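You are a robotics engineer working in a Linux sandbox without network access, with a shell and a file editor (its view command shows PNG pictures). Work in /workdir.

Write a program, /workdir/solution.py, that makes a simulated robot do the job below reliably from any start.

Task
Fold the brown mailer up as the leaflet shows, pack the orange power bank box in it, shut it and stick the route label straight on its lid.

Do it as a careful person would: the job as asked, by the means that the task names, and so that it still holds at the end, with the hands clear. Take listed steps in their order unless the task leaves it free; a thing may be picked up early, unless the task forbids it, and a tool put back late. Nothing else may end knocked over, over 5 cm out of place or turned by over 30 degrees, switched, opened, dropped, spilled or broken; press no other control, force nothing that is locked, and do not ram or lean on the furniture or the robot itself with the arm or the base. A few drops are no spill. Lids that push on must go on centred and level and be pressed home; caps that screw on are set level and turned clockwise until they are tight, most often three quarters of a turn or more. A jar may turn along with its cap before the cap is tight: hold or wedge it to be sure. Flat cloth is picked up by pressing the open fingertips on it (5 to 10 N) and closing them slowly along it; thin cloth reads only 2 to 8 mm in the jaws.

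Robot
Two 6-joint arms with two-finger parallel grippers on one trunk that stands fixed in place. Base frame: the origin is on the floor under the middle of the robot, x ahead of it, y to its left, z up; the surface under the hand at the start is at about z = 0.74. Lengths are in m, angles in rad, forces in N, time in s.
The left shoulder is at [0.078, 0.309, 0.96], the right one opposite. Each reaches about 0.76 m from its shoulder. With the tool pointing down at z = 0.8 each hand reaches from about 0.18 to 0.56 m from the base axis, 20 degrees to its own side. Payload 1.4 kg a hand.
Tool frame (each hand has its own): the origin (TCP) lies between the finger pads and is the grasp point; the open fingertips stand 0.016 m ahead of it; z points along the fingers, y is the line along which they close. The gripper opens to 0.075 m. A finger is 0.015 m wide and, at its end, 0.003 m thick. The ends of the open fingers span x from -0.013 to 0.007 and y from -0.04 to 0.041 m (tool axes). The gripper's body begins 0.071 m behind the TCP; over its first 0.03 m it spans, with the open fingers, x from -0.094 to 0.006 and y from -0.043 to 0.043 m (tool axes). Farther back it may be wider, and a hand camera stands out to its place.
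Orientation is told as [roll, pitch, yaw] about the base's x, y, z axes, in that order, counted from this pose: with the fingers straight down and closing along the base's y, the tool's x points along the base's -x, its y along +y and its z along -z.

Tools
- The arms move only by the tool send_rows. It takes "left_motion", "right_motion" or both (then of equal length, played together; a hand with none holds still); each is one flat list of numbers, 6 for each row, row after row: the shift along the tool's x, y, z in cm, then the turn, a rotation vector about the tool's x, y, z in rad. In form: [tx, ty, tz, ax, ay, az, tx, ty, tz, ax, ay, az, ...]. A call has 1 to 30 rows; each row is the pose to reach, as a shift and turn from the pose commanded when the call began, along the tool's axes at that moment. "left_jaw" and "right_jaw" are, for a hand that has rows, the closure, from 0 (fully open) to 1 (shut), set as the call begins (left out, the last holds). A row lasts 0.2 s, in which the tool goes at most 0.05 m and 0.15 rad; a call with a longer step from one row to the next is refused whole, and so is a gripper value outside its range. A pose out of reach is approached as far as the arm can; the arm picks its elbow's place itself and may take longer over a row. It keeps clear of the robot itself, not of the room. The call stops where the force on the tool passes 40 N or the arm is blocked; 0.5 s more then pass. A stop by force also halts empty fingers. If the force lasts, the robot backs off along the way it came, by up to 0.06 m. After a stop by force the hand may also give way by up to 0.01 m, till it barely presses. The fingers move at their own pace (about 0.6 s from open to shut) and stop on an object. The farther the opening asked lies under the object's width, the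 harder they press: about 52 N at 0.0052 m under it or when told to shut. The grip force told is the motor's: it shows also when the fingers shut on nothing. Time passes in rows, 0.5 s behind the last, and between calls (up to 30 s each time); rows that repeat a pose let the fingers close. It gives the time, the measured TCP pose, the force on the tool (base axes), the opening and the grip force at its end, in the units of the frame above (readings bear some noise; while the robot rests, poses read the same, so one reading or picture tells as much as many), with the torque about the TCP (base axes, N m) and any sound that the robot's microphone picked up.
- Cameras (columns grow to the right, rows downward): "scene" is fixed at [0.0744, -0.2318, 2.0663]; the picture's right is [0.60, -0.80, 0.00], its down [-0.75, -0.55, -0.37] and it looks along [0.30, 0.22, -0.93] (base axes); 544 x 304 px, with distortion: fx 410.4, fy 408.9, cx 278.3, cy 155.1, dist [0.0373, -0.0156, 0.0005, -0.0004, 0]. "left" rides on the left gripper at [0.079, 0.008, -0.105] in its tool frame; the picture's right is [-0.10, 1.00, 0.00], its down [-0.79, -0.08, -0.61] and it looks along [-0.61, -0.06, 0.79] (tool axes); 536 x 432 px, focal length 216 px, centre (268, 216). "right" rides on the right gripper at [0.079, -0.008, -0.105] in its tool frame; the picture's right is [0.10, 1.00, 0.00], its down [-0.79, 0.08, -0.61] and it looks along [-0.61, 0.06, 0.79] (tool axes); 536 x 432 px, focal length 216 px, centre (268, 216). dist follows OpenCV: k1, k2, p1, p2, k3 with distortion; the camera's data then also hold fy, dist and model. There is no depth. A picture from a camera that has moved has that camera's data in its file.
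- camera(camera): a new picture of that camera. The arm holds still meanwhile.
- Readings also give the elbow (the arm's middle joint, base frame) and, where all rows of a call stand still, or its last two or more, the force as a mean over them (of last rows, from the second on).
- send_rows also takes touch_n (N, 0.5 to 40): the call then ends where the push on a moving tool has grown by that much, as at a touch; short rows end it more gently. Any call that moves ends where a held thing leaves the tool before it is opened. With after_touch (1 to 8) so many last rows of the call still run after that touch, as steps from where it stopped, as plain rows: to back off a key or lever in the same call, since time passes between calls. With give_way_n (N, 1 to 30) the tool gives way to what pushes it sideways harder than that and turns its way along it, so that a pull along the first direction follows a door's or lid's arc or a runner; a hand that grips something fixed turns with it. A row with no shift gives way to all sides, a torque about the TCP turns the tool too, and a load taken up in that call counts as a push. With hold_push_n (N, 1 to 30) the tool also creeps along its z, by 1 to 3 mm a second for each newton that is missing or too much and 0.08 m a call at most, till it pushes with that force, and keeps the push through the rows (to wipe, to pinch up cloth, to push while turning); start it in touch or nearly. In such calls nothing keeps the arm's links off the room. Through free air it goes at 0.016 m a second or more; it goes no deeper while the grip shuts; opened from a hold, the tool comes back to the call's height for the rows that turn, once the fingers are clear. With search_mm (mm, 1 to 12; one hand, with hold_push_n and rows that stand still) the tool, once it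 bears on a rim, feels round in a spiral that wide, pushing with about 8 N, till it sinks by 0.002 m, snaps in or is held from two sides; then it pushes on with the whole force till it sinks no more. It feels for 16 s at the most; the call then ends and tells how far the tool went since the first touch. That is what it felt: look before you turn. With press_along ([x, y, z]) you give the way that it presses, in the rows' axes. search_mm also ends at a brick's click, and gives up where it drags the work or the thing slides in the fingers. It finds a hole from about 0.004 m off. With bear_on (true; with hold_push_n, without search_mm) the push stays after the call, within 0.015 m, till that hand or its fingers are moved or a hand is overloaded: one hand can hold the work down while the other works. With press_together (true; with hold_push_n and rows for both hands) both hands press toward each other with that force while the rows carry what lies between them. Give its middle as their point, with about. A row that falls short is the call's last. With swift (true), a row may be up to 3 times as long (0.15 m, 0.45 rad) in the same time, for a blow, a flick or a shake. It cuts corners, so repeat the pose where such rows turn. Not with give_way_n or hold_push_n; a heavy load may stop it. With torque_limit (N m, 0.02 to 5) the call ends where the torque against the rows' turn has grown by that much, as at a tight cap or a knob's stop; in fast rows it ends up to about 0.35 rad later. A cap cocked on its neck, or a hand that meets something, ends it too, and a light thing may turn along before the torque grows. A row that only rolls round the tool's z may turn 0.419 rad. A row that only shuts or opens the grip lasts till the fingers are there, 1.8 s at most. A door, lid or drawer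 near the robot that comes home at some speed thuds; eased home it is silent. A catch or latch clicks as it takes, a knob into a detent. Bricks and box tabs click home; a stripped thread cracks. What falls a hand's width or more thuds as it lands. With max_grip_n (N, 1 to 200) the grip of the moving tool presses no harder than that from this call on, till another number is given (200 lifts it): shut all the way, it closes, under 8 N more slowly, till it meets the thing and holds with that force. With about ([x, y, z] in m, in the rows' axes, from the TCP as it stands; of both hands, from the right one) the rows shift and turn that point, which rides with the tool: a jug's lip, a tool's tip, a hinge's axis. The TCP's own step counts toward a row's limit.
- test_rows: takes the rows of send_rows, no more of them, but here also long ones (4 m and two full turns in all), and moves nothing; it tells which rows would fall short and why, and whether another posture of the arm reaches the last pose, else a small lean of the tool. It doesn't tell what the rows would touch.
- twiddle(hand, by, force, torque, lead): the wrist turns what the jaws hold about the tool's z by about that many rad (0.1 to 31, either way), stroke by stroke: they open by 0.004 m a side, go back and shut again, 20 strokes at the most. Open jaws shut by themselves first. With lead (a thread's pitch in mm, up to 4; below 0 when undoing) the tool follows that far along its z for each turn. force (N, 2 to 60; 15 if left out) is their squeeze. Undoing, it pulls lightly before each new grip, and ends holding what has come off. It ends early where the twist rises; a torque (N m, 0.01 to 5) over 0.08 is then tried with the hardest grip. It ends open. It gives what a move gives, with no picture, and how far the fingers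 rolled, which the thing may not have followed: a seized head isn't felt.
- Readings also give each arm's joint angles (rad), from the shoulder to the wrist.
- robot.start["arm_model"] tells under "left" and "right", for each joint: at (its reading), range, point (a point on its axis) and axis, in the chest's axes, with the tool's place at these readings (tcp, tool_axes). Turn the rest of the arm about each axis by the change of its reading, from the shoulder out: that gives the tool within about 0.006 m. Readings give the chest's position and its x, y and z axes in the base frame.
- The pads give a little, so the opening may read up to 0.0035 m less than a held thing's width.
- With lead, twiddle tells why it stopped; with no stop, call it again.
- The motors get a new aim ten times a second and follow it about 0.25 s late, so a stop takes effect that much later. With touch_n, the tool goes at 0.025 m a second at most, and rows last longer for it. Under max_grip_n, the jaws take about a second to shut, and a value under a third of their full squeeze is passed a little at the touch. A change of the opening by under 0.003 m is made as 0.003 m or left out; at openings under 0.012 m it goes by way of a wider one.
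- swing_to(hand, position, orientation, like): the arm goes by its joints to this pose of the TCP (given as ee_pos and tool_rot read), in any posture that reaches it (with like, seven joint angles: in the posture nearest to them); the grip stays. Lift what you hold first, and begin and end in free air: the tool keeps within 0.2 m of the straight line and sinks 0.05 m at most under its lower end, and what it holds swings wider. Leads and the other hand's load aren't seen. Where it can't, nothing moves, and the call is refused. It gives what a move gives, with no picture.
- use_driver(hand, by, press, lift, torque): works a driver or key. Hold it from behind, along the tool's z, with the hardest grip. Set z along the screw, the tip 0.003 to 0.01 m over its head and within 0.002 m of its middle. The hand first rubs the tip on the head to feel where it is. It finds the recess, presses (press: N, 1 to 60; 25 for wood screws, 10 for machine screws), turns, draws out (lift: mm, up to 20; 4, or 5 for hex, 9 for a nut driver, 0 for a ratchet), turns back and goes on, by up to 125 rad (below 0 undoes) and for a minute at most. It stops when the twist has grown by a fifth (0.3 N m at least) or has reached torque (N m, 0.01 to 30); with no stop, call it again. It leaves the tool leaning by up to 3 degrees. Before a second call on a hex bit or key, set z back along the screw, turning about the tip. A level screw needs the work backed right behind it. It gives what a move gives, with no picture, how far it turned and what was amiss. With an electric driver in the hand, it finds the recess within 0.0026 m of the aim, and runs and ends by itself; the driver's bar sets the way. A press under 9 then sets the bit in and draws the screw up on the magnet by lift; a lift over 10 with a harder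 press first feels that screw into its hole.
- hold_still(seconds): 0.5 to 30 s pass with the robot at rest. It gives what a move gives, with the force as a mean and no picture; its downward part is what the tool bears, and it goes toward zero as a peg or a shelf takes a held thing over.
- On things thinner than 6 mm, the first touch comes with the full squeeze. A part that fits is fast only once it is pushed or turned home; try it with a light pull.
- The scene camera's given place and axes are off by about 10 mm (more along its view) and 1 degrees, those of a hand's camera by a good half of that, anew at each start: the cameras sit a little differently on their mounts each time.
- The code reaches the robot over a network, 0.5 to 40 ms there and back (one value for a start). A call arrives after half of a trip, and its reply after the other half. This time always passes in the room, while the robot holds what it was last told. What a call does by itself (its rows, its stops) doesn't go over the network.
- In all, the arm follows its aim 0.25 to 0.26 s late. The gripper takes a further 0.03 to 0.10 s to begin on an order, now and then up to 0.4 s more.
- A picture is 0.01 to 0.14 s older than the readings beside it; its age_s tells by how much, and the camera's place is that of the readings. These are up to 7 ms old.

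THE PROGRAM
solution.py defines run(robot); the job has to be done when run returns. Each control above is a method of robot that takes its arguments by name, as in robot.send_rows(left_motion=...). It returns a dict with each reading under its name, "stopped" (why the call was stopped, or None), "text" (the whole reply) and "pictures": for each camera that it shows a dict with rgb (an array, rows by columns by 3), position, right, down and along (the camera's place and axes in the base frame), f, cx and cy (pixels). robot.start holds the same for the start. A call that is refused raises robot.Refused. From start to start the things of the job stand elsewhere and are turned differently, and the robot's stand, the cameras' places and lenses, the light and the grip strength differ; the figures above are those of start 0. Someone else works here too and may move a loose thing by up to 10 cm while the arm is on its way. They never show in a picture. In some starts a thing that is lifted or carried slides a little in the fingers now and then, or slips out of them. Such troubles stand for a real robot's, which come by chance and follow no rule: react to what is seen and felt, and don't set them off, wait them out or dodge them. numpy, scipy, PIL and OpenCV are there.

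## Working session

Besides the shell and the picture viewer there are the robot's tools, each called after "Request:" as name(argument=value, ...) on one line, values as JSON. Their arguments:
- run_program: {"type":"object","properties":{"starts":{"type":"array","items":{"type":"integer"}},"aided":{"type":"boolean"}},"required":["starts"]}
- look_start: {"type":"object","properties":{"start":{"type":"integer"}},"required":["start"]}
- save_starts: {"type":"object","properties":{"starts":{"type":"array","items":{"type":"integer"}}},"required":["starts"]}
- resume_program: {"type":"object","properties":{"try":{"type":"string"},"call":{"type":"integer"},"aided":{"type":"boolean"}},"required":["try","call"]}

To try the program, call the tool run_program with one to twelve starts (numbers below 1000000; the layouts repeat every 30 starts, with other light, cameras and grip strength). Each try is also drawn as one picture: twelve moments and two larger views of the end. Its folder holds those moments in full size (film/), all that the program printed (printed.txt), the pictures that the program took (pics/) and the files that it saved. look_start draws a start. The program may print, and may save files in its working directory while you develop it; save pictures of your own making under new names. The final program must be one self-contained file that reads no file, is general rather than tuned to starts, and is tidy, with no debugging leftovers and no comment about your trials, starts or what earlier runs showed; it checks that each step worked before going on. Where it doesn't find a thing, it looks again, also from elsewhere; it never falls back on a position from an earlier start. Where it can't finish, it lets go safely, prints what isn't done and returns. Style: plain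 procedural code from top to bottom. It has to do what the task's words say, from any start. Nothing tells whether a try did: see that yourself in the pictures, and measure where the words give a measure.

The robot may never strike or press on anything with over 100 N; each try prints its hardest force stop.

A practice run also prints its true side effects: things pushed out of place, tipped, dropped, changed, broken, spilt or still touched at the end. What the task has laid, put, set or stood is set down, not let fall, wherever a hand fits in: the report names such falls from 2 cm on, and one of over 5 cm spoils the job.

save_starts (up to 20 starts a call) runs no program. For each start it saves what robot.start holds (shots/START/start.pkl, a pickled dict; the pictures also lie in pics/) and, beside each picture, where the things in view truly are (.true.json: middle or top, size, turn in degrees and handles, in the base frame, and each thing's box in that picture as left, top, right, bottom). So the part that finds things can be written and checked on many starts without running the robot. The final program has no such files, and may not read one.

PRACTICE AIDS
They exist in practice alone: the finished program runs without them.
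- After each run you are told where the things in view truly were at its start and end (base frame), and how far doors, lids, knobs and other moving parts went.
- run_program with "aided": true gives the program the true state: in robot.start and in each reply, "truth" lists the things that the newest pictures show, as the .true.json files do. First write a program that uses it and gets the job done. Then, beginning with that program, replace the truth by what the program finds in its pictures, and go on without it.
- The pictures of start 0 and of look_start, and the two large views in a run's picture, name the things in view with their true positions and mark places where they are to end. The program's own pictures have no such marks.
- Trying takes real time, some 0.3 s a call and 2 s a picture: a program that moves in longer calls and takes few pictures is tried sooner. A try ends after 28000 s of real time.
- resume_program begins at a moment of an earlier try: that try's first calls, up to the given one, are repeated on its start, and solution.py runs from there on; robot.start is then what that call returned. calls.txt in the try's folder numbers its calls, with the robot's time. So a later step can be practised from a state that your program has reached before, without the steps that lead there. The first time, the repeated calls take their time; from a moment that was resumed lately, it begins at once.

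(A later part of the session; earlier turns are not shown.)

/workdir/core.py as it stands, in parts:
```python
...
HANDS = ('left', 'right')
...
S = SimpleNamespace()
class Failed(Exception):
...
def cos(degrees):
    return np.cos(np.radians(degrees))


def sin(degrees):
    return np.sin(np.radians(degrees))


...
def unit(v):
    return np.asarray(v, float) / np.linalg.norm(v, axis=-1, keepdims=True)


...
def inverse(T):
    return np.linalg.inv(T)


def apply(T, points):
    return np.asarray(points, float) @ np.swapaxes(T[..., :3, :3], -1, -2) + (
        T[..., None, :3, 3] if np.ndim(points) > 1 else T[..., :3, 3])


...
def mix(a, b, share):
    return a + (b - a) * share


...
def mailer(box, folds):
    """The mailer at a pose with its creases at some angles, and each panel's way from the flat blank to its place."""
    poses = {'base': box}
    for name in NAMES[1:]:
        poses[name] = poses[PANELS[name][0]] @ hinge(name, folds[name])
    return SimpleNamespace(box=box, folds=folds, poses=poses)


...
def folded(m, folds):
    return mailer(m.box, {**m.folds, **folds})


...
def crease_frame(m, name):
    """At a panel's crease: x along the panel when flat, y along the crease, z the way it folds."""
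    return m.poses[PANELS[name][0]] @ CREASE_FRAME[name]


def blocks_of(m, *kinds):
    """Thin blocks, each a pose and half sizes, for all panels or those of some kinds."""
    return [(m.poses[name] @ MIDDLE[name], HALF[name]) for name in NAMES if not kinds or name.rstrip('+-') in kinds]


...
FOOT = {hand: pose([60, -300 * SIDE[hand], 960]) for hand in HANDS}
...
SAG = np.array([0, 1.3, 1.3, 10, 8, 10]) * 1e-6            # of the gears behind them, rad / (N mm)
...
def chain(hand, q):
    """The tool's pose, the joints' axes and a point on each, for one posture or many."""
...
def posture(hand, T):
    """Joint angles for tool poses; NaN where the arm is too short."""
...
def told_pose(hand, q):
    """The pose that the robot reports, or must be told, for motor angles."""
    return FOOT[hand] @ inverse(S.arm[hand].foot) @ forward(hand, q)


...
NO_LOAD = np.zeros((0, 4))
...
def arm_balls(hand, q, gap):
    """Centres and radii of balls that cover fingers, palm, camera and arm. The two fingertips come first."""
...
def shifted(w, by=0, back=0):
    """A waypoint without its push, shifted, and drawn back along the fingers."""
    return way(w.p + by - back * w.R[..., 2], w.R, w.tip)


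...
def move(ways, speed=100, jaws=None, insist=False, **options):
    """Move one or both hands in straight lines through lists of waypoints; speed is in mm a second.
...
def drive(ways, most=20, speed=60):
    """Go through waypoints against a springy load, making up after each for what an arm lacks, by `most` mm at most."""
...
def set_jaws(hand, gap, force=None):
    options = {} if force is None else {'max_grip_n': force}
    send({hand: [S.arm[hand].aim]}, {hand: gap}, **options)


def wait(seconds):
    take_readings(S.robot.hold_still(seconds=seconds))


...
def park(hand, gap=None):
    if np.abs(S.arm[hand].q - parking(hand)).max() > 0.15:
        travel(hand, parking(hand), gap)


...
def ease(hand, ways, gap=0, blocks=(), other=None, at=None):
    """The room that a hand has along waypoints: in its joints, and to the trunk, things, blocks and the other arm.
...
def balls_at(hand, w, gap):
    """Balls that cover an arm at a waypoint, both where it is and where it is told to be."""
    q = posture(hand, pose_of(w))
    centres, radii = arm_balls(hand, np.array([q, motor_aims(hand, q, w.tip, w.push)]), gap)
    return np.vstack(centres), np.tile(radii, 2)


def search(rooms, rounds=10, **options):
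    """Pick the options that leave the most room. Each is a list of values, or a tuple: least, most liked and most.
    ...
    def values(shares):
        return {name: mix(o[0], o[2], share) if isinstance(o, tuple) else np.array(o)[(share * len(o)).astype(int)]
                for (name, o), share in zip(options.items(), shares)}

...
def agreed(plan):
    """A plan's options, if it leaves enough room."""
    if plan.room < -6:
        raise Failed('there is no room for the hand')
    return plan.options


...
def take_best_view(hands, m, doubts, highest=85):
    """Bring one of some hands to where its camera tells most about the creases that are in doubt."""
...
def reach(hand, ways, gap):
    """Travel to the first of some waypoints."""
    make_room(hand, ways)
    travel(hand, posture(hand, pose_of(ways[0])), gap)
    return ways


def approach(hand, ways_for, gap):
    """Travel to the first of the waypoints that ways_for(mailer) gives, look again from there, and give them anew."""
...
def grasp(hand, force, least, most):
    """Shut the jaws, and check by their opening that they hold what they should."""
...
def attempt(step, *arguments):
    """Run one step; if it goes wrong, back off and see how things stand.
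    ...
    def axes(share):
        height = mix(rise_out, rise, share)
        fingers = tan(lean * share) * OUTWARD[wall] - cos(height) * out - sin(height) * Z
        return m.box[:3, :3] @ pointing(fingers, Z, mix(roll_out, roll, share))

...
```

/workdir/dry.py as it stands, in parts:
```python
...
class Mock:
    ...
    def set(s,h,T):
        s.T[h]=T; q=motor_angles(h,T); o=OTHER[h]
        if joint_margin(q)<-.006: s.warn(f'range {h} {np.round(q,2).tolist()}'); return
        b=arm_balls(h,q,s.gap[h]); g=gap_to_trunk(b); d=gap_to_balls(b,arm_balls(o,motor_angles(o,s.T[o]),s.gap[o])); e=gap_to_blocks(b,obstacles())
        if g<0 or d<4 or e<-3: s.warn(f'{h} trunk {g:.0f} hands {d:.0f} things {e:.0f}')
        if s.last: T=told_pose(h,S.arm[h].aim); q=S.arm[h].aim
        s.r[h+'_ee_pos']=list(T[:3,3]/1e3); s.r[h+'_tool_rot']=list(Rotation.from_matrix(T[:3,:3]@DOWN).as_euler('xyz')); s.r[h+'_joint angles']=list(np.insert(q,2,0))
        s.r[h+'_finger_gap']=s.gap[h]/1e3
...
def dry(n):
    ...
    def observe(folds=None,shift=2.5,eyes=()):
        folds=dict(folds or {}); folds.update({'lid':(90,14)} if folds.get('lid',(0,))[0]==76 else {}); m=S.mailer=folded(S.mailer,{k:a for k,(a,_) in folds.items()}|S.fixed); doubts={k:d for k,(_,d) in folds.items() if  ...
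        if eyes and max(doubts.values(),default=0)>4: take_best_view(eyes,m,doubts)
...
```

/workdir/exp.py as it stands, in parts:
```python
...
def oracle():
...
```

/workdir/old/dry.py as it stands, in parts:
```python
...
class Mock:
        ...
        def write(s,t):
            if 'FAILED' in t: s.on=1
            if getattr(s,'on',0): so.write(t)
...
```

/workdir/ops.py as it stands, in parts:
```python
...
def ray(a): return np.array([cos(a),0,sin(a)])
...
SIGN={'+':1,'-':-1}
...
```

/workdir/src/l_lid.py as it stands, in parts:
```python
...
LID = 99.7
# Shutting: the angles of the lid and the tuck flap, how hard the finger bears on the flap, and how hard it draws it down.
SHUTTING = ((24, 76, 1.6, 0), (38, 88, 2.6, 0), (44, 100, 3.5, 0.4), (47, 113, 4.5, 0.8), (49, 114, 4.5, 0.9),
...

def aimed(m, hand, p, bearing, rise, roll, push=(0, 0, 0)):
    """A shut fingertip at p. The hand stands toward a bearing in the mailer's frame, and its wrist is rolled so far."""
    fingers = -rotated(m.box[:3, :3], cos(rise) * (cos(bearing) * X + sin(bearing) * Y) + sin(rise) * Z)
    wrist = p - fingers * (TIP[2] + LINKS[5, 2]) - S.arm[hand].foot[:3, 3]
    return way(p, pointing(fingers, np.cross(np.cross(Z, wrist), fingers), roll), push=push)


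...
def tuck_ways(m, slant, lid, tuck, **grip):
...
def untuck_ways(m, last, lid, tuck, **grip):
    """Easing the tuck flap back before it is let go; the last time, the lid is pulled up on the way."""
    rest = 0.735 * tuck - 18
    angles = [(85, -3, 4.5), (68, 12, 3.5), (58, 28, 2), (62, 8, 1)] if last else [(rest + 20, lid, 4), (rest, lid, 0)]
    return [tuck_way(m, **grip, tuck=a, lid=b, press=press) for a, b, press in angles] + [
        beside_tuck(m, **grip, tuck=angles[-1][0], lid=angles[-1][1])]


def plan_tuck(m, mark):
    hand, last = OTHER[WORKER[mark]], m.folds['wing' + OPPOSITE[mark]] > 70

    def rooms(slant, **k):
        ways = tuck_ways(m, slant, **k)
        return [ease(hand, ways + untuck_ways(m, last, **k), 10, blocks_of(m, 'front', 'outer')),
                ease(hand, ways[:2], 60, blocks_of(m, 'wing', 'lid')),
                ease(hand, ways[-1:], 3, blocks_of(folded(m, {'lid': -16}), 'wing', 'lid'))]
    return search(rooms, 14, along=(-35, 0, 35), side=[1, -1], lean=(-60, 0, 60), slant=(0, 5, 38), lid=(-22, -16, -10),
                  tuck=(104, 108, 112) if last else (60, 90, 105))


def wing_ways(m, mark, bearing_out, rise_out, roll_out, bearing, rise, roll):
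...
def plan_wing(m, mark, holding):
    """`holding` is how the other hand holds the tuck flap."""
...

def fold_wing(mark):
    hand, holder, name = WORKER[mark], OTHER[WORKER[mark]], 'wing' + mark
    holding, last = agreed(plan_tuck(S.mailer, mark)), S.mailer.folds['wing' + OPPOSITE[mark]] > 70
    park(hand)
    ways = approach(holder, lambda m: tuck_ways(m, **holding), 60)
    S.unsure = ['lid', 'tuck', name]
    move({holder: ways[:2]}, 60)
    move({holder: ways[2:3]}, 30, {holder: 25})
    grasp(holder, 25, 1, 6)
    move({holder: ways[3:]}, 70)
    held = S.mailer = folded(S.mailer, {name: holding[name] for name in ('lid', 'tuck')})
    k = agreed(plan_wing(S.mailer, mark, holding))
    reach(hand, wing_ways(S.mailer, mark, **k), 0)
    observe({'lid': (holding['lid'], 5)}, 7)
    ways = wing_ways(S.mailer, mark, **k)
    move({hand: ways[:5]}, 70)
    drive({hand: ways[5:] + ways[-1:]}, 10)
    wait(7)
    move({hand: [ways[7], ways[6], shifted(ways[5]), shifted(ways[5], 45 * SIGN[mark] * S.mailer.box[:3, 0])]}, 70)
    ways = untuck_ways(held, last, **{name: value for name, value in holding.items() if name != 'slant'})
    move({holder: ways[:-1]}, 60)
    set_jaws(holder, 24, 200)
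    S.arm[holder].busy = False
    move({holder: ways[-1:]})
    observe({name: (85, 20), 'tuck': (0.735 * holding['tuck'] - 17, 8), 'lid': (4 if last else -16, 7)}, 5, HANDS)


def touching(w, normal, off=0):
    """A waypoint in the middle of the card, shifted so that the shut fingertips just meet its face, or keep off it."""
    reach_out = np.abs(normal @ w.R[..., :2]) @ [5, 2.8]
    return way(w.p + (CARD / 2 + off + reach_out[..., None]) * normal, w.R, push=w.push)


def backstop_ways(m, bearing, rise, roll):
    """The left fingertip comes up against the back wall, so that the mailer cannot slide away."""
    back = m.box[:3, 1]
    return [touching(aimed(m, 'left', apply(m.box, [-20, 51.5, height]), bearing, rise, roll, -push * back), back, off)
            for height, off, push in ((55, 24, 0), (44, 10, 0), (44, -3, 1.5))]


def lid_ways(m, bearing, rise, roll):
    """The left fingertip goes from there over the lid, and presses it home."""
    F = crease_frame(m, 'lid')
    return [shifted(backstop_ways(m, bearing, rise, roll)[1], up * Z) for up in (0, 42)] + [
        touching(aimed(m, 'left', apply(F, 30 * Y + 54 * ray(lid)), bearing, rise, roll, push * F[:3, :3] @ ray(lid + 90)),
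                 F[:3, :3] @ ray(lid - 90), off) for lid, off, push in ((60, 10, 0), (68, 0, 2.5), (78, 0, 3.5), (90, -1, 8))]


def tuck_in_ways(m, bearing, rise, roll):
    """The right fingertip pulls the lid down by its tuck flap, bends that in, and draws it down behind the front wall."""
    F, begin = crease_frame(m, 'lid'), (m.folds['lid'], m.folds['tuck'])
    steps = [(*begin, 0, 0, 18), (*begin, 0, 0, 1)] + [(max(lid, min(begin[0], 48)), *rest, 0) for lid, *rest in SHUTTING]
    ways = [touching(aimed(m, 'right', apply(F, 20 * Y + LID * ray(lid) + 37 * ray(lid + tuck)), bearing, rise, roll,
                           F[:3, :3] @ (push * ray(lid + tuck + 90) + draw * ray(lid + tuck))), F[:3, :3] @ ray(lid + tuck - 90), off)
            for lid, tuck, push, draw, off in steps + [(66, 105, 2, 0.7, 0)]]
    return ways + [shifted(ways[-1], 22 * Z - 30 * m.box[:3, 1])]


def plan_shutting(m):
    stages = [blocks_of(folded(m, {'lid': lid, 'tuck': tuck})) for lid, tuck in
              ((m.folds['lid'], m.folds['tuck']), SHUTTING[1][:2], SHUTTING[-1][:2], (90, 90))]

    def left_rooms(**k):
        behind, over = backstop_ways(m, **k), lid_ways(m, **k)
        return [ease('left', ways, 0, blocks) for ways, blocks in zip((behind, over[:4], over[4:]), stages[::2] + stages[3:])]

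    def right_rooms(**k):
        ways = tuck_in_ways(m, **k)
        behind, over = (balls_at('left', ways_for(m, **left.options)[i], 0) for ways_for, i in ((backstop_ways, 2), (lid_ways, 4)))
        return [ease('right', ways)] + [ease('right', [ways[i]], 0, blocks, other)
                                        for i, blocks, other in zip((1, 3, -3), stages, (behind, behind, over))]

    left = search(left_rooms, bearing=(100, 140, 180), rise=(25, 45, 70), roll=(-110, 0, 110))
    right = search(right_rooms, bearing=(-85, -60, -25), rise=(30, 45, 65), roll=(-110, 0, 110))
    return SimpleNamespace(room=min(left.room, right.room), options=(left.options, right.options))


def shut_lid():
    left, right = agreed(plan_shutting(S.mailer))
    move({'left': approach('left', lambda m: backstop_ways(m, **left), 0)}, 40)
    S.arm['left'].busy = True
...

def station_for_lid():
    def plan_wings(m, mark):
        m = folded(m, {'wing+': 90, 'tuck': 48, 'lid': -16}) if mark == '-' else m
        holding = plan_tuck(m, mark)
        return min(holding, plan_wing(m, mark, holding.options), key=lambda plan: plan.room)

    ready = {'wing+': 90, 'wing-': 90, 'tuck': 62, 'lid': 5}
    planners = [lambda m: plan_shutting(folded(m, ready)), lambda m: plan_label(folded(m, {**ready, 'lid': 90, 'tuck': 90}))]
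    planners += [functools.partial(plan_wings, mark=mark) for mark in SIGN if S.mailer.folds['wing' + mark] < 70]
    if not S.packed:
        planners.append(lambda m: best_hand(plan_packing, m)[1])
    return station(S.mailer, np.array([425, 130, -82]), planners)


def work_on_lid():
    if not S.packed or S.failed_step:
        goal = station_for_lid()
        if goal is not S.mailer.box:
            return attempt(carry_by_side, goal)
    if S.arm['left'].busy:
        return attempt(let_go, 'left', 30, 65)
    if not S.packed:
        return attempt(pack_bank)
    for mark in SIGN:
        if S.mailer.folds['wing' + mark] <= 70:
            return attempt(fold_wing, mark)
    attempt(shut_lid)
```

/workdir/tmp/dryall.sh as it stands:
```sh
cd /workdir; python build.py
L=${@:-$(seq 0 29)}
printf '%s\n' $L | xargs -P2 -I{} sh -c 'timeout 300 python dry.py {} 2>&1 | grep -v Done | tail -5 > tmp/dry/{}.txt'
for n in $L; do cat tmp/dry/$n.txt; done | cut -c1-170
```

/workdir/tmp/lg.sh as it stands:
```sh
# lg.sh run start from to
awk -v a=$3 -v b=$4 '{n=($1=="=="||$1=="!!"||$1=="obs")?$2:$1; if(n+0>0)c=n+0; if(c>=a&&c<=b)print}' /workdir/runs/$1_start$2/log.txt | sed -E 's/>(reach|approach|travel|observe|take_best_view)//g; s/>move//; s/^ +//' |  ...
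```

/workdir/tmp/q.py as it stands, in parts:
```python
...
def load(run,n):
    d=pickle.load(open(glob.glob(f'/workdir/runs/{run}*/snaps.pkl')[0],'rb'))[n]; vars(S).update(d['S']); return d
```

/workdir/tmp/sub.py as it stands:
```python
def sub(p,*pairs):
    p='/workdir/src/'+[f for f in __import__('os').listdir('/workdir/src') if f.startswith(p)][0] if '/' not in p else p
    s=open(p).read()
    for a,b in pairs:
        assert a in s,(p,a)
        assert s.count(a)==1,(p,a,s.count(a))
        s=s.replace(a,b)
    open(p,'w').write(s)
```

```bash
cd /workdir; cat > tmp/hh.py <<'E'
"""hh.py run...: calls whose commanded arm-arm gap (ball model) is small"""
import sys,pickle; sys.path.insert(0,'/workdir')
from core import *
np.set_printoptions(precision=0,suppress=True,linewidth=200)
for run in sys.argv[2:]:
    sn=pickle.load(open(f'runs/{run}/snaps.pkl','rb')); M=pickle.load(open(f'runs/{run}/moves.pkl','rb')); vars(S).update(sn[max(sn)]['S']); last={}; best={}
    for h in HANDS: S.arm[h].load=NO_LOAD
    for mv in M:
        last[mv['hand']]=mv
        if len(last)<2: continue
        B={};T={}
        for h in HANDS:
            told=told_pose(h,last[h]['aim']+last[h]['lead']); keep=S.arm[h].foot; S.arm[h].foot=FOOT[h]; q=posture(h,told)
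            B[h]=arm_balls(h,q,10); T[h]=told; S.arm[h].foot=keep
        d=np.linalg.norm(B['left'][0][:,None]-B['right'][0],axis=-1)-B['left'][1][:,None]-B['right'][1]; i,j=np.unravel_index(d.argmin(),d.shape)
        w=mv['where'].split('>')[1] if '>' in mv['where'] else ''
        if d.min()<best.get(w,(float(sys.argv[1]),))[0]: best[w]=(d.min(),mv['n'],apply(inverse(T['left']),B['left'][0][i]),apply(inverse(T['right']),B['right'][0][j]))
    for w,b in best.items(): print(run,w,'%.0f'%b[0],*b[1:])
E
python tmp/hh.py 30 090_start7 086_start1 089_start{2,7,10,22}
```

```text
090_start7 shut_lid 23 511 [  92.  -95. -246.] [-80.  25. -80.]
086_start1 shut_lid 23 556 [-0. -7. 11.] [ 0. -7. 11.]
086_start1 stick_label 22 592 [ 194.   84. -220.] [ -99.  -43. -166.]
086_start1 back_off 27 594 [-0. -7. 11.] [-0. -7. 11.]
089_start2 roll_side 26 369 [ -96.  -47. -166.] [ -80.  -60. -166.]
089_start2 let_go 27 404 [-46. -25. -80.] [-85.  15. -57.]
089_start2 fold_wing 28 561 [-0.  7. 11.] [ 0. -7. 11.]
089_start2 shut_lid 16 584 [-2. -8. -4.] [ 0. -7. 11.]
089_start7 roll_side 17 389 [-112.  -15. -166.] [ -91.   52. -166.]
089_start7 shut_lid 13 654 [-2. -8. -4.] [-0. -7. 11.]
089_start10 raise_back 15 224 [-14.  -8.  -6.] [ -97.   46. -166.]
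089_start10 roll_side 17 336 [ -98.  -44. -166.] [ -78.  -61. -166.]
089_start10 let_go 28 366 [-46. -25. -80.] [-85.  15. -57.]
089_start10 fold_wing 25 548 [ 0.  7. 11.] [ 0. -7. 11.]
089_start10 shut_lid 10 570 [-2. -8. -4.] [ 0. -7. 11.]
089_start22 raise_back 19 206 [-14.  -8.  -6.] [ -92.   51. -166.]
089_start22 roll_side 19 427 [-112.  -17. -166.] [ -87.   55. -166.]
089_start22 shut_lid 16 601 [-0. -7. 11.] [ 0. -7. 11.]
```

```bash
cd /workdir; python - <<'E'
import pickle,numpy as np
d=pickle.load(open('runs/087_start1/oracle.pkl','rb')); print(type(d),len(d)); x=d[0]; print(type(x),[ (type(v),np.shape(v)) for v in (x if not isinstance(x,dict) else x.values())]); print([v for v in x if isinstance(v,str)])
E
ls -t tmp/*.py | head -8; grep -l oracle tmp/*.py
```

```text
<class 'list'> 1900
<class 'tuple'> [(<class 'int'>, ()), (<class 'str'>, ()), (<class 'dict'>, ()), (<class 'dict'>, ()), (<class 'str'>, ())]
['left', 'left hand would fall short: row 3 (row 3: the arm would meet the other arm; short by 0.029 m and 0.0 rad; another posture of the arm reaches the last pose)']
tmp/hh.py
tmp/t1.py
tmp/t_or.py
tmp/wr.py
tmp/ct.py
tmp/pv.py
tmp/t_cal.py
tmp/t_fr.py
tmp/t_or.py
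```

```bash
cd /workdir; cat tmp/t_or.py | cut -c1-220; python - <<'E'
import pickle,numpy as np
np.set_printoptions(precision=2,suppress=True)
d=pickle.load(open('/workdir/runs/087_start1/oracle.pkl','rb')); print({k:np.shape(v) for k,v in d[0][2].items()},{k:np.shape(v) for k,v in d[0][3].items()})
E
```

```text
import pickle,sys
sys.path.insert(0,'/workdir')
from core import *
np.set_printoptions(precision=0,suppress=True,linewidth=200)
S.arm={h:SimpleNamespace(foot=FOOT[h],zero=np.zeros(6),sag=SAG,load=NO_LOAD) for h in HANDS}
out=pickle.load(open('/workdir/tmp/oracle.pkl','rb'))
def show(ql,qr,gap):
    q={'left':ql,'right':qr}; B={h:arm_balls(h,q[h],gap) for h in HANDS}; T={h:forward(h,q[h]) for h in HANDS}
    D=np.linalg.norm(B['left'][0][:,None]-B['right'][0],axis=-1)-B['left'][1][:,None]-B['right'][1]
    seen=[]
    for k in np.argsort(D.ravel())[:60]:
        i,j=np.unravel_index(k,D.shape); key=(i if i>17 else 0,j if j>17 else 0)
        if key not in seen and len(seen)<4: seen.append(key); print('   ',i,j,'%.0f'%D[i,j],'r in l',apply(inverse(T['left']),B['right'][0][j]),'l in r',apply(inverse(T['right']),B['left'][0][i]),end='')
        else: continue
        print()
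for o in sorted([o for o in out if o[1]],key=lambda o:-o[4])[:7]: print(o[0],o[2]*100,o[3]*100); show(o[2],o[3],o[0])
M=pickle.load(open('runs/086_start1/moves.pkl','rb'))
mv={h:[x for x in M if x['hand']==h and x['n']<=601][-1] for h in HANDS}; print('label',mv['left']['read']*100,mv['right']['read']*100); show(mv['left']['read'],mv['right']['read'],0); show(mv['left']['read'],mv['right']
{'left': (4, 4), 'right': (4, 4)} {'left': (4, 4), 'right': (4, 4)}
```

```bash
cd /workdir; cat > tmp/t_or2.py <<'E'
import pickle,sys
sys.path.insert(0,'/workdir')
import core
from core import *
np.set_printoptions(precision=0,suppress=True,linewidth=200)
S.arm={h:SimpleNamespace(foot=FOOT[h],zero=np.zeros(6),sag=SAG,load=NO_LOAD) for h in HANDS}
out=[o for o in pickle.load(open('/workdir/tmp/oracle.pkl','rb')) if o[1]]
M=pickle.load(open('runs/090_start7/moves.pkl','rb')); 
def balls(h,q,gap,off,r):
    c,rad=arm_balls(h,q,gap); T,axes,P=chain(h,q); e,w=P[2],P[3]; z=unit(w-e); x=np.cross(axes[2],z)
    a=np.arctan2(60,245); zz=cos(np.degrees(a))*z+np.sin(a)*x; start=w-245*zz
    c=c.copy(); rad=rad.copy(); c[-6:]=mix(mix(e,start,off),w,np.linspace(0,1,6)[:,None]); rad[-6:]=r
    return c,rad
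for off,r in ((0,38),(1,38),(1,32),(.5,45)):
    g=[];fa=[]
    for o in out:
        A,B=balls('left',o[2],o[0],off,r),balls('right',o[3],o[0],off,r); D=np.linalg.norm(A[0][:,None]-B[0],axis=-1)-A[1][:,None]-B[1]; i,j=np.unravel_index(D.argmin(),D.shape); g.append(D.min()); fa.append(max(i,j)>=len(A[1])-6)
    g=np.array(g);fa=np.array(fa); print(off,r,len(g),np.percentile(g,[1,10,50,90,99,100]),'forearm',fa.sum(),np.percentile(g[fa],[1,10,50,90,100]))
print(chain('left',np.array([0,0,0,0,np.pi/2,0]))[2])
for o in sorted(out,key=lambda o:-o[4])[:12]:
    A,B=balls('left',o[2],o[0],1,38),balls('right',o[3],o[0],1,38); D=np.linalg.norm(A[0][:,None]-B[0],axis=-1)-A[1][:,None]-B[1]; i,j=np.unravel_index(D.argmin(),D.shape); print('%.0f %.0f'%(o[4],D.min()),i,j,len(A[1]),end=' | ')
E
python tmp/t_or2.py
```

```text
0 38 584 [-30. -20.  -7.   1.  12.  25.] forearm 36 [-18.  -8.   7.  13.  25.]
1 38 584 [-30. -20.  -7.   1.  12.  78.] forearm 36 [-12.  -5.   7.  13.  78.]
1 32 584 [-30. -20.  -7.   1.  16.  83.] forearm 26 [-6. -0. 13. 17. 46.]
0.5 45 584 [-30. -20.  -8.   0.   8.  44.] forearm 44 [-19. -13.  -0.   7.  44.]
[[  60.  300.  960.]
 [  80.  300.  960.]
 [  80.  300. 1224.]
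 [  20.  300. 1469.]
 [  20.  300. 1543.]
 [  20.  300. 1543.]]
25 40 33 36 41 | 24 78 33 35 41 | 18 18 40 30 41 | 15 15 20 33 41 | 13 14 33 39 41 | 13 13 1 18 41 | 12 12 40 33 41 | 12 12 40 33 41 | 10 10 40 33 41 | 10 10 33 40 41 | 10 10 40 33 41 | 9 9 30 33 41 | 
```

```bash
cd /workdir; PYTHONPATH=tmp python - <<'E'
from sub import sub
sub('b_',("np.r_[balls[:, 3], 40, 29, [38] * 6]","np.r_[balls[:, 3], 43, 29, [54] * 5, 46]"))
sub('l_',("((55, 24, 0), (44, 10, 0), (44, -3, 1.5))","((55, 26, 0), (44, 12, 0), (44, 0, 0.5))"))
E
sed -i 's/if g<0 or d<4 or e<-3/if g<0 or d<9 or e<-3/' dry.py
bash tmp/dryall.sh 1 7; grep -A1 'shut_lid at' tmp/dry/{1,7}/log.txt | grep -v '^--'
```

```text
336 The label lies 0 mm and 0 degrees off its place.
1 cabyfr(410,60,0) cabyfr(410,60,0) cabyfr(410,20,-85) cabysi(410,200,-92) cabysi(425,130,-82) low: [] t=711 calls=341 cpu=46
313 The label lies 0 mm and 0 degrees off its place.
7 cabyfr(410,60,0) cabyfr(410,40,-85) cabysi(410,200,-92) cabysi(425,130,-82) low: [] t=688 calls=318 cpu=47
tmp/dry/1/log.txt:== 292 shut_lid at (425,130,-82) t=597 cpu=42
tmp/dry/1/log.txt-    plan 13 bearing=164 rise=45 roll=-1 bearing=-60 rise=30 roll=-0
tmp/dry/7/log.txt:== 269 shut_lid at (425,130,-82) t=573 cpu=42
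tmp/dry/7/log.txt-    plan 13 bearing=164 rise=45 roll=-1 bearing=-60 rise=30 roll=-0
```

Request:
resume_program(try="089_start7", call=488, aided=true)

```text
start 7: the program ran to its end; ended at 932 s after 56 calls; force stops 0; side effects: none; picture: runs/091_start7/film.png
truly, at the start (base frame, m): brown mailer middle [0.474, 0.016, 0.741], turned -40.0 degrees; orange power bank box middle [0.337, 0.327, 0.755], turned -91.0 degrees; brown mailer inside top [0.477, 0.019, 0.743], turned -40.0 degrees; route label middle [0.498, -0.277, 0.815], turned -53.0 degrees; brown mailer front wall middle [0.422, -0.046, 0.741], turned to 0.0 degrees (shut 90.0, open 0.0); brown mailer left front ear middle [0.341, 0.024, 0.741], turned to -0.0 degrees (shut 90.0, open 0.0); brown mailer left inner wall middle [0.334, 0.134, 0.741], turned to -0.0 degrees (shut 90.0, open 0.0); brown mailer left wall top middle [0.359, 0.113, 0.741], turned to -0.0 degrees (shut 90.0, open 0.0); brown mailer left outer wall middle [0.384, 0.092, 0.741], turned to -0.0 degrees (shut 90.0, open 0.0); brown mailer right front ear middle [0.505, -0.114, 0.741], turned to -0.0 degrees (shut 90.0, open 0.0); brown mailer left back ear middle [0.443, 0.146, 0.741], turned to 0.0 degrees (shut 90.0, open 0.0); label feeder middle [0.535, -0.25, 0.777], turned -53.0 degrees; brown mailer right outer wall middle [0.565, -0.06, 0.741], turned to -0.0 degrees (shut 90.0, open 0.0); brown mailer left lid wing middle [0.502, 0.202, 0.741], turned to 0.0 degrees (shut 90.0, open 0.0); brown mailer right wall top middle [0.59, -0.081, 0.741], turned to -0.0 degrees (shut 90.0, open 0.0); brown mailer back wall middle [0.526, 0.078, 0.741], turned to -0.0 degrees (shut 90.0,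 open 0.0)
truly, at the end (base frame, m): brown mailer middle [0.311, 0.114, 0.741], turned -73.0 degrees; orange power bank box middle [0.311, 0.112, 0.758], turned 104.0 degrees; brown mailer inside top [0.315, 0.115, 0.743], turned -73.0 degrees; route label middle [0.498, -0.277, 0.815], turned -53.0 degrees; brown mailer lid middle [0.352, 0.126, 0.85], turned to 11.9 degrees (shut 90.0, open 0.0); brown mailer left lid wing middle [0.31, 0.193, 0.846], turned to 91.9 degrees (shut 90.0, open 0.0); brown mailer right lid wing middle [0.354, 0.047, 0.846], turned to 92.0 degrees (shut 90.0, open 0.0); brown mailer tuck flap middle [0.319, 0.116, 0.905], turned to 62.5 degrees (shut 90.0, open 0.0); brown mailer right wall top middle [0.336, 0.032, 0.801], turned to 82.0 degrees (shut 90.0, open 0.0); brown mailer back wall middle [0.361, 0.129, 0.771], turned to 89.3 degrees (shut 90.0, open 0.0); brown mailer left wall top middle [0.286, 0.195, 0.801], turned to 83.2 degrees (shut 90.0, open 0.0); brown mailer left back ear middle [0.315, 0.203, 0.77], turned to 89.4 degrees (shut 90.0, open 0.0); brown mailer left inner wall middle [0.288, 0.191, 0.773], turned to 96.1 degrees (shut 90.0, open 0.0); brown mailer left outer wall middle [0.285, 0.198, 0.771], turned to 89.6 degrees (shut 90.0, open 0.0); brown mailer right inner wall middle [0.335, 0.036, 0.773], turned to 97.2 degrees (shut 90.0, open 0.0); brown mailer right outer wall middle [0.337, 0.029, 0.771], turned to 89.6 degrees (shut 90.0, open 0.0)
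truly, parts that move: brown mailer front wall turns from 90 (shut) to 0 (open) degrees: 0 at the start, 0 to 89.5 on the way, 89.5 at the end; brown mailer left front ear turns from 90 (shut) to 0 (open) degrees: -0 at the start, -0 to 89.5 on the way, 89.4 at the end; brown mailer left inner wall turns from 90 (shut) to 0 (open) degrees: -0 at the start, -0 to 96.5 on the way, 96.1 at the end; brown mailer left wall top turns from 90 (shut) to 0 (open) degrees: -0 at the start, -0 to 83.2 on the way, 83.2 at the end; brown mailer left outer wall turns from 90 (shut) to 0 (open) degrees: -0 at the start, -0 to 89.6 on the way, 89.6 at the end; brown mailer right front ear turns from 90 (shut) to 0 (open) degrees: -0 at the start, -0 to 89.4 on the way, 89.4 at the end; brown mailer left back ear turns from 90 (shut) to 0 (open) degrees: 0 at the start, 0 to 89.5 on the way, 89.4 at the end; brown mailer right outer wall turns from 90 (shut) to 0 (open) degrees: -0 at the start, -0 to 89.6 on the way, 89.6 at the end
```

```bash
cd /workdir; bash tmp/lg.sh 091 7 489 516 150 | sed 's/pack_and_shut:[0-9]*>//; s/shut_lid>//; s/bank([^)]*)//' | cut -c1-120; grep -m1 plan runs/091_start7/log.txt
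```

```text
489 shut_lid l(-22,80,50)e(-3,1,-5)g0/39 fr=90 ba=91 li=4 tu=63 fe+=89 be+=90 ou+=90 to+=82 in+=98 wi+=92 fe-=89 be-=90 
obs 492 slr err(-1,-1,0) 
493 shut_lid l(-22,61,43)e(-1,2,-1)g0/38 box(0,-4,1) 
494 shut_lid r(-22,20,199)e(-1,1,3)g0/38 
obs 497 slr err(-0,0,-0) 
498 shut_lid r(-19,13,179)e(1,-1,-2)g0/39 
499 drive r(-19,-24,149)e(2,-1,-1)g0/38 li=24 tu=78
500 drive r(-20,-36,126)e(6,-1,5)g0/39 li=36 tu=93
501 drive r(-19,-38,107)e(5,-1,3)g0/38 li=45 tu=107
502 drive r(-18,-37,93)e(2,-2,-2)g0/39 li=38 tu=117
503 drive r(-19,-35,93)e(4,-2,2)g0/39 
504 drive r(-14,-39,75)e(3,-6,-7)g0/39 li=16 tu=68
505 drive r(-17,-37,76)e(8,-4,3)g0/38 
506 drive r(-16,-42,63)e(6,-5,-2)g0/39 
507 shut_lid r(-18,-47,62)e(1,-2,-3)g0/39 box(-1,-2,-0)
508 shut_lid l(-26,56,75)e(17,1,-10)g0/38 li=11 tu=86 box(-5,-33,-0) 
509 shut_lid l(-30,60,61)e(5,7,-15)g0/38 r(-18,-25,86)e(1,1,-1)g0/39 tu=68 box(2,-18,3) 
510 shut_lid l(-38,59,34)e(6,15,-29)g0/39 
511 wait 
512 shut_lid l(-24,60,118)e(4,1,0)g0/38 li=9 box(-0,-3,1) 
513 shut_lid l(-119,65,142)e(2,-0,1)g0/38 
obs 516 slr err(-1,-0,0) tu67/53
== 516 shut_lid at (360,122,-88) t=892 cpu=3
plan 10 bearing=146 rise=49 roll=14 bearing=-30 rise=44 roll=-7
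    plan 12 bearing=168 rise=46 roll=8 bearing=-46 rise=45 roll=-7
```

```bash
cd /workdir
python - <<'E'
s=open('/workdir/src/l_lid.py').read()
a=s.index("# Shutting: the angles"); b=s.index("def aimed(")
s=s[:a]+'''# Shutting: the angles of the lid and the tuck flap, how far up the flap it is pushed, and how hard each of them.
SHUTTING = ((24, 73, 45, 0, 1.5), (36, 86, 44, 0, 2.4), (42, 98, 43, 1, 3.2), (45, 108, 42, 2, 3.9), (46, 115, 42, 2.8, 4.4),
            (47, 115, 42, 2.9, 4.4), (54, 115, 42, 3.3, 4.4), (62, 113, 41, 3.6, 4.3), (70, 108, 28, 3.5, 4))


'''+s[b:]
a=s.index("def fold_wing("); b=s.index("def touching(")
s=s[:a]+'''def hold_tuck(hand, holding):
    """Grip the tuck flap, fold it, and lean the lid back by it."""
    park(OTHER[hand])
    ways = approach(hand, lambda m: tuck_ways(m, **holding), 60)
    S.unsure = ['lid', 'tuck']
    move({hand: ways[:2]}, 60)
    move({hand: ways[2:3]}, 30, {hand: 25})
    grasp(hand, 25, 1, 6)
    move({hand: ways[3:]}, 70)
    S.mailer = folded(S.mailer, {name: holding[name] for name in ('lid', 'tuck')})


def release_tuck(hand, held, last, slant, **holding):
    ways = untuck_ways(held, last, **holding)
    move({hand: ways[:-1]}, 60)
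    set_jaws(hand, 24, 200)
    S.arm[hand].busy = False
    move({hand: ways[-1:]})
    return {'tuck': (0.735 * holding['tuck'] - 17, 8), 'lid': (4 if last else -16, 7)}


def fold_wing(mark):
    hand, holder, name = WORKER[mark], OTHER[WORKER[mark]], 'wing' + mark
    holding, last = agreed(plan_tuck(S.mailer, mark)), S.mailer.folds['wing' + OPPOSITE[mark]] > 70
    hold_tuck(holder, holding)
    held, k = S.mailer, agreed(plan_wing(S.mailer, mark, holding))
    reach(hand, wing_ways(S.mailer, mark, **k), 0)
    observe({'lid': (holding['lid'], 5)}, 7)
    ways = wing_ways(S.mailer, mark, **k)
    S.unsure.append(name)
    move({hand: ways[:5]}, 70)
    drive({hand: ways[5:] + ways[-1:]}, 10)
    wait(7)
    move({hand: [ways[7], ways[6], shifted(ways[5]), shifted(ways[5], 45 * SIGN[mark] * S.mailer.box[:3, 0])]}, 70)
    observe(release_tuck(holder, held, last, **holding) | {name: (85, 20)}, 5, HANDS)


def open_lid():
    """Bend back a lid that has sprung half open, for another try at shutting it."""
    mark, plan = max(((mark, plan_tuck(S.mailer, mark)) for mark in SIGN), key=lambda choice: choice[1].merit)
    hand, holding = OTHER[WORKER[mark]], agreed(plan)
    hold_tuck(hand, holding)
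    wait(8)
    observe(release_tuck(hand, S.mailer, True, **holding) | {'lid': (20, 10)}, 10, HANDS)


'''+s[b:]
a=s.index("def backstop_ways("); b=s.index("def station_for_lid(")
s=s[:a]+'''def lid_ways(m, bearing, rise, roll):
    """The left fingertip follows the lid down, holds it against the other hand's push, and at last presses it home."""
    F, begin = crease_frame(m, 'lid'), m.folds['lid']
    steps = [(begin, 43, 0, 16)] + [(max(lid, begin), 43, push, 0 if push else 3) for lid, _, _, push, _ in SHUTTING]
    return [touching(aimed(m, 'left', apply(F, 30 * Y + far * ray(lid)), bearing, rise, roll, push * F[:3, :3] @ ray(lid + 90)),
                     F[:3, :3] @ ray(lid - 90), off) for lid, far, push, off in steps + [(80, 47, 4, 0), (90, 50, 8, -2)]]


def tuck_in_ways(m, bearing, rise, roll):
    """The right fingertip pulls the lid down by its tuck flap, and bends that in till it is past the front wall."""
    F, begin = crease_frame(m, 'lid'), (m.folds['lid'], m.folds['tuck'])
    steps = [(*begin, 45, 0, 18), (*begin, 45, 0, 1)] + [(max(lid, begin[0]), tuck, far, push, 0) for lid, tuck, far, _, push in SHUTTING]
    ways = [touching(aimed(m, 'right', apply(F, 12 * Y + LID * ray(lid) + far * ray(lid + tuck)), bearing, rise, roll,
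                           push * F[:3, :3] @ ray(lid + tuck + 90)), F[:3, :3] @ ray(lid + tuck - 90), off)
            for lid, tuck, far, push, off in steps]
    return ways + [shifted(ways[-1], 22 * Z - 30 * m.box[:3, 1])]


def plan_shutting(m):
    stages = [blocks_of(folded(m, {'lid': lid, 'tuck': tuck})) for lid, tuck in
              ((m.folds['lid'], m.folds['tuck']), SHUTTING[0][:2], SHUTTING[-2][:2], (90, 90))]

    def left_rooms(**k):
        ways = lid_ways(m, **k)
        return [ease('left', ways)] + [ease('left', [ways[i]], 0, blocks) for i, blocks in zip((0, 1, -4, -1), stages)]

    def right_rooms(**k):
        ways, others = tuck_in_ways(m, **k), lid_ways(m, **left.options)
        return [ease('right', ways)] + [ease('right', [ways[i]], 0, blocks, balls_at('left', others[j], 0))
                                        for i, j, blocks in zip((1, 2, -3), (0, 1, -4), stages)]

    left = search(left_rooms, bearing=(110, 165, 200), rise=(25, 50, 70), roll=(-110, 0, 110))
    right = search(right_rooms, bearing=(-80, -55, -25), rise=(30, 45, 65), roll=(-110, 0, 110))
    return SimpleNamespace(room=min(left.room, right.room), options=(left.options, right.options))


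def shut_lid():
    left, right = agreed(plan_shutting(S.mailer))
    reach('left', lid_ways(S.mailer, **left), 0)
    S.arm['left'].busy = True
    tucking = approach('right', lambda m: tuck_in_ways(m, **right), 0)
    following = lid_ways(S.mailer, **left)
    S.unsure = ['lid', 'tuck']
    move({'left': following[:1], 'right': tucking[:2]}, 50)
    drive({'left': following[1:-2], 'right': tucking[2:-1]}, 14, 40)
    move({'left': following[-2:-1], 'right': tucking[-1:]}, 40)
    move({'left': following[-1:]}, 30)
    wait(8)
    move({'left': [shifted(following[-1], 55 * Z)]})
    S.arm['left'].busy = False
    S.mailer = folded(S.mailer, {'lid': 53, 'tuck': 53})      # where they would spring back to
    take_best_view(HANDS, folded(S.mailer, {'lid': 82, 'tuck': 88}), {'lid': 8}, 28)
    observe({'lid': (72, 18), 'tuck': (75, 14)}, 8)
    if S.mailer.folds['lid'] > 80:
        S.fixed |= {'lid': 90.5, 'tuck': 88, 'wing+': 90, 'wing-': 90}


'''+s[b:]
s=s.replace("slant=(0, 5, 38)","slant=(-20, 5, 38)")
s=s.replace("""    attempt(shut_lid)
""","""    attempt(open_lid if S.mailer.folds['lid'] > 33 else shut_lid)
""")
s=s.replace("    if not S.packed or S.failed_step:\n","    if not S.packed or S.failed_step or S.last_step == shut_lid:\n")
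open('/workdir/src/l_lid.py','w').write(s)
E
sed -i "s/==76 else/==72 else/" dry.py
bash tmp/dryall.sh 1 7; grep -A1 'shut_lid at\|fold_wing' tmp/dry/{1,7}/log.txt | grep  plan
```

```text
335 The label lies 0 mm and 0 degrees off its place.
1 cabyfr(410,60,0) cabyfr(410,60,0) cabyfr(410,20,-85) cabysi(410,200,-92) cabysi(425,130,-82) low: [] t=711 calls=340 cpu=46
312 The label lies 0 mm and 0 degrees off its place.
7 cabyfr(410,60,0) cabyfr(410,40,-85) cabysi(410,200,-92) cabysi(425,130,-82) low: [] t=686 calls=317 cpu=44
tmp/dry/1/log.txt-    plan 26 along=0 side=1 lean=-0 slant=38 lid=-16 tuck=92
tmp/dry/1/log.txt-    plan 25 bearing_out=7 rise_out=23 roll_out=11 bearing=9 rise=1 roll=10
tmp/dry/1/log.txt-    plan 24 along=28 side=-1 lean=54 slant=4 lid=-16 tuck=108
tmp/dry/1/log.txt-    plan 18 bearing_out=0 rise_out=31 roll_out=-1 bearing=17 rise=18 roll=-29
tmp/dry/1/log.txt-    plan 17 bearing=168 rise=50 roll=10 bearing=-56 rise=30 roll=-4
tmp/dry/7/log.txt-    plan 26 along=0 side=1 lean=-0 slant=38 lid=-16 tuck=92
tmp/dry/7/log.txt-    plan 25 bearing_out=5 rise_out=23 roll_out=-17 bearing=12 rise=0 roll=23
tmp/dry/7/log.txt-    plan 24 along=28 side=-1 lean=54 slant=4 lid=-16 tuck=108
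tmp/dry/7/log.txt-    plan 18 bearing_out=0 rise_out=31 roll_out=-1 bearing=17 rise=18 roll=-29
tmp/dry/7/log.txt-    plan 17 bearing=168 rise=50 roll=10 bearing=-56 rise=30 roll=-4
```

Request:
resume_program(try="089_start7", call=488, aided=true)

```text
start 7: the program ran to its end; ended at 981 s after 63 calls; force stops 0; side effects: none; picture: runs/092_start7/film.png
truly, at the start (base frame, m): brown mailer middle [0.474, 0.016, 0.741], turned -40.0 degrees; orange power bank box middle [0.337, 0.327, 0.755], turned -91.0 degrees; brown mailer inside top [0.477, 0.019, 0.743], turned -40.0 degrees; route label middle [0.498, -0.277, 0.815], turned -53.0 degrees; brown mailer front wall middle [0.422, -0.046, 0.741], turned to 0.0 degrees (shut 90.0, open 0.0); brown mailer left front ear middle [0.341, 0.024, 0.741], turned to -0.0 degrees (shut 90.0, open 0.0); brown mailer left inner wall middle [0.334, 0.134, 0.741], turned to -0.0 degrees (shut 90.0, open 0.0); brown mailer left wall top middle [0.359, 0.113, 0.741], turned to -0.0 degrees (shut 90.0, open 0.0); brown mailer left outer wall middle [0.384, 0.092, 0.741], turned to -0.0 degrees (shut 90.0, open 0.0); brown mailer right front ear middle [0.505, -0.114, 0.741], turned to -0.0 degrees (shut 90.0, open 0.0); brown mailer left back ear middle [0.443, 0.146, 0.741], turned to 0.0 degrees (shut 90.0, open 0.0); label feeder middle [0.535, -0.25, 0.777], turned -53.0 degrees; brown mailer right outer wall middle [0.565, -0.06, 0.741], turned to -0.0 degrees (shut 90.0, open 0.0); brown mailer left lid wing middle [0.502, 0.202, 0.741], turned to 0.0 degrees (shut 90.0, open 0.0); brown mailer right wall top middle [0.59, -0.081, 0.741], turned to -0.0 degrees (shut 90.0, open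 0.0); brown mailer back wall middle [0.526, 0.078, 0.741], turned to -0.0 degrees (shut 90.0, open 0.0)
truly, at the end (base frame, m): route label middle [0.416, 0.093, 0.8], turned -94.0 degrees; brown mailer lid middle [0.419, 0.115, 0.798], turned to 91.4 degrees (shut 90.0, open 0.0); brown mailer back wall middle [0.47, 0.113, 0.771], turned to 91.2 degrees (shut 90.0, open 0.0); brown mailer left wall top middle [0.423, 0.2, 0.801], turned to 82.8 degrees (shut 90.0, open 0.0); brown mailer right wall top middle [0.415, 0.03, 0.801], turned to 81.7 degrees (shut 90.0, open 0.0); brown mailer tuck flap middle [0.37, 0.118, 0.77], turned to 88.1 degrees (shut 90.0, open 0.0); brown mailer front wall middle [0.367, 0.118, 0.771], turned to 89.2 degrees (shut 90.0, open 0.0); brown mailer right lid wing middle [0.417, 0.039, 0.777], turned to 92.4 degrees (shut 90.0, open 0.0); brown mailer left inner wall middle [0.423, 0.197, 0.773], turned to 96.5 degrees (shut 90.0, open 0.0); brown mailer right inner wall middle [0.415, 0.034, 0.773], turned to 97.5 degrees (shut 90.0, open 0.0); brown mailer left outer wall middle [0.423, 0.204, 0.771], turned to 89.6 degrees (shut 90.0, open 0.0); brown mailer right outer wall middle [0.415, 0.027, 0.771], turned to 89.6 degrees (shut 90.0, open 0.0); label feeder middle [0.535, -0.25, 0.777], turned -53.0 degrees; mailer leaflet middle [0.842, -0.062, 0.873], turned -85.0 degrees
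truly, parts that move: brown mailer front wall turns from 90 (shut) to 0 (open) degrees: 0 at the start, 0 to 89.5 on the way, 89.2 at the end; brown mailer left front ear turns from 90 (shut) to 0 (open) degrees: -0 at the start, -0 to 89.4 on the way, 89.4 at the end; brown mailer left inner wall turns from 90 (shut) to 0 (open) degrees: -0 at the start, -0 to 96.5 on the way, 96.5 at the end; brown mailer left wall top turns from 90 (shut) to 0 (open) degrees: -0 at the start, -0 to 82.8 on the way, 82.8 at the end; brown mailer left outer wall turns from 90 (shut) to 0 (open) degrees: -0 at the start, -0 to 89.6 on the way, 89.6 at the end; brown mailer right front ear turns from 90 (shut) to 0 (open) degrees: -0 at the start, -0 to 89.4 on the way, 89.4 at the end; brown mailer left back ear turns from 90 (shut) to 0 (open) degrees: 0 at the start, 0 to 0 on the way, 0 at the end; brown mailer right outer wall turns from 90 (shut) to 0 (open) degrees: -0 at the start, -0 to 89.6 on the way, 89.6 at the end
551 The label lies 3 mm and 1 degrees off its place.
Done.
```

```bash
cd /workdir; bash tmp/lg.sh 092 7 489 560 190 | sed 's/pack_and_shut:[0-9]*>//; s/label_lid:[0-9]*>//; s/shut_lid>//; s/stick_label>//; s/bank([^)]*)//; s/g0\/[0-9]*//g' | cut -c1-125 | grep -v '^489'
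```

```text
490 make_room>park r(626,-187,234)e(0,-1,-0)g24/0 
491 shut_lid l(-33,68,102)e(-1,2,-4) 
492 shut_lid r(-17,7,202)e(-1,4,2) 
obs 495 slr err(-0,-2,0) 
496 shut_lid l(-31,69,105)e(0,0,-1) r(-12,2,181)e(-0,-0,-3) 
497 drive l(-31,39,104)e(-1,1,0) r(-11,-35,148)e(1,-2,-3) li=25 tu=76
498 drive l(-32,33,100)e(1,1,-1) r(-11,-43,128)e(6,-2,6) li=33 tu=88
499 drive l(-30,25,96)e(0,-0,-0) r(-11,-43,105)e(5,-2,1) li=42 tu=102
500 drive l(-31,20,96)e(-3,1,1) r(-10,-44,96)e(-0,-2,1) li=47 tu=107
501 drive l(-30,21,93)e(-1,-0,-2) r(-13,-40,92)e(0,1,1) tu=115
502 drive l(-30,24,90)e(2,-1,-4) r(-13,-39,89)e(1,1,-1) li=49
503 drive l(-30,17,91)e(-0,-1,0) r(-14,-41,82)e(2,1,3) li=54
504 drive l(-30,14,85)e(0,-0,-1) r(-13,-45,69)e(1,1,2) li=62
505 drive l(-30,13,83)e(3,-1,4) r(-14,-49,67)e(0,2,0) li=64 tu=108
506 shut_lid l(-33,10,70)e(5,2,-3) r(-15,-82,86)e(-3,3,-2) li=79 tu=99
507 shut_lid l(-31,9,59)e(8,0,-3) li=91 tu=88
508 wait 
509 shut_lid l(-32,8,119)e(7,1,2) 
510 shut_lid r(88,-18,155)e(1,-1,-2) 
obs 513 slr err(-1,-1,0) li91/87
== 513 stick_label at (418,116,-93) t=895 cpu=3
plan 12 _=30 bearing=12 side=1 bearing=151 rise=70 roll=-73
514 stick_label r(389,79,124)e(-1,0,-1)g24/0 
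516 stick_label r(420,59,76)e(-3,1,-3)g24/0 
517 settle r(419,63,81)e(1,1,2)g24/0 
518 settle r(420,63,80)e(0,0,1)g24/0 
519 stick_label r(403,83,81)e(0,1,2)g24/0 
520 grasp>set_jaws r(405,85,81)e(3,-1,2) label(502,-277,821,-53,0)
521 grasp>wait 
522 stick_label r(404,85,145)e(2,0,5) label(499,-279,873,-53,33)
523 make_room>park l(-372,-237,235)e(2,-1,1) label(497,-279,870,-53,34)
524 stick_label r(27,-7,143)e(12,-8,16) L1:10 label(432,92,865,-91,37)
525 stick_label r(19,-21,125)e(-2,1,-2) label(419,100,850,-92,33)
obs 527 sr err(-1,-1,0) 
528 settle r(21,-20,124)e(-2,-1,-3) 
529 settle r(20,-20,124)e(-1,0,-2) 
530 see_label l(-52,34,214)e(-1,-0,-2) 
obs 534 slr err(-0,-1,1) 
535 stick_label r(23,-17,112)e(-1,1,-0) label(421,95,836,-93,37)
536 stick_label r(25,-26,72)e(1,-1,2) label(418,92,810,-94,7)
537 stick_label l(12,24,124)e(-1,-2,1) 
538 stick_label l(20,5,61)e(-1,1,-0) label(418,93,807,-94,3)
539 stick_label r(24,-25,77)e(1,1,2)g12/0 
540 wait 
541 stick_label r(14,-55,96)e(1,2,4)g12/0 label(416,93,802,-94,2)
542 stick_label l(11,13,125)e(1,-1,2) 
== 542 rub_label at (418,115,-92) t=950 cpu=5
plan 13 _=30 bearing=12 side=1 bearing=150 rise=69 roll=-73
543 rub_label>park l(-371,-238,235)e(1,-3,1) 
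544 rub_label>park r(624,-187,235)e(-0,1,1)g12/0 
obs 545 s err(-1,-2,0) 
546 rub_label l(-6,-23,122)e(-0,-1,-1) 
547 rub_label l(2,-13,63)e(-41,25,-61) L2:40 
548 rub_label l(34,26,89)e(-4,-8,-34) L3:14 
549 rub_label l(28,30,123)e(1,-2,0) 
550 rub_label>see_label l(2,17,116)e(-0,-4,0) 
!! 551 The label lies 3 mm and 1 degrees off its place.
end 551 t=981 cpu=7
```

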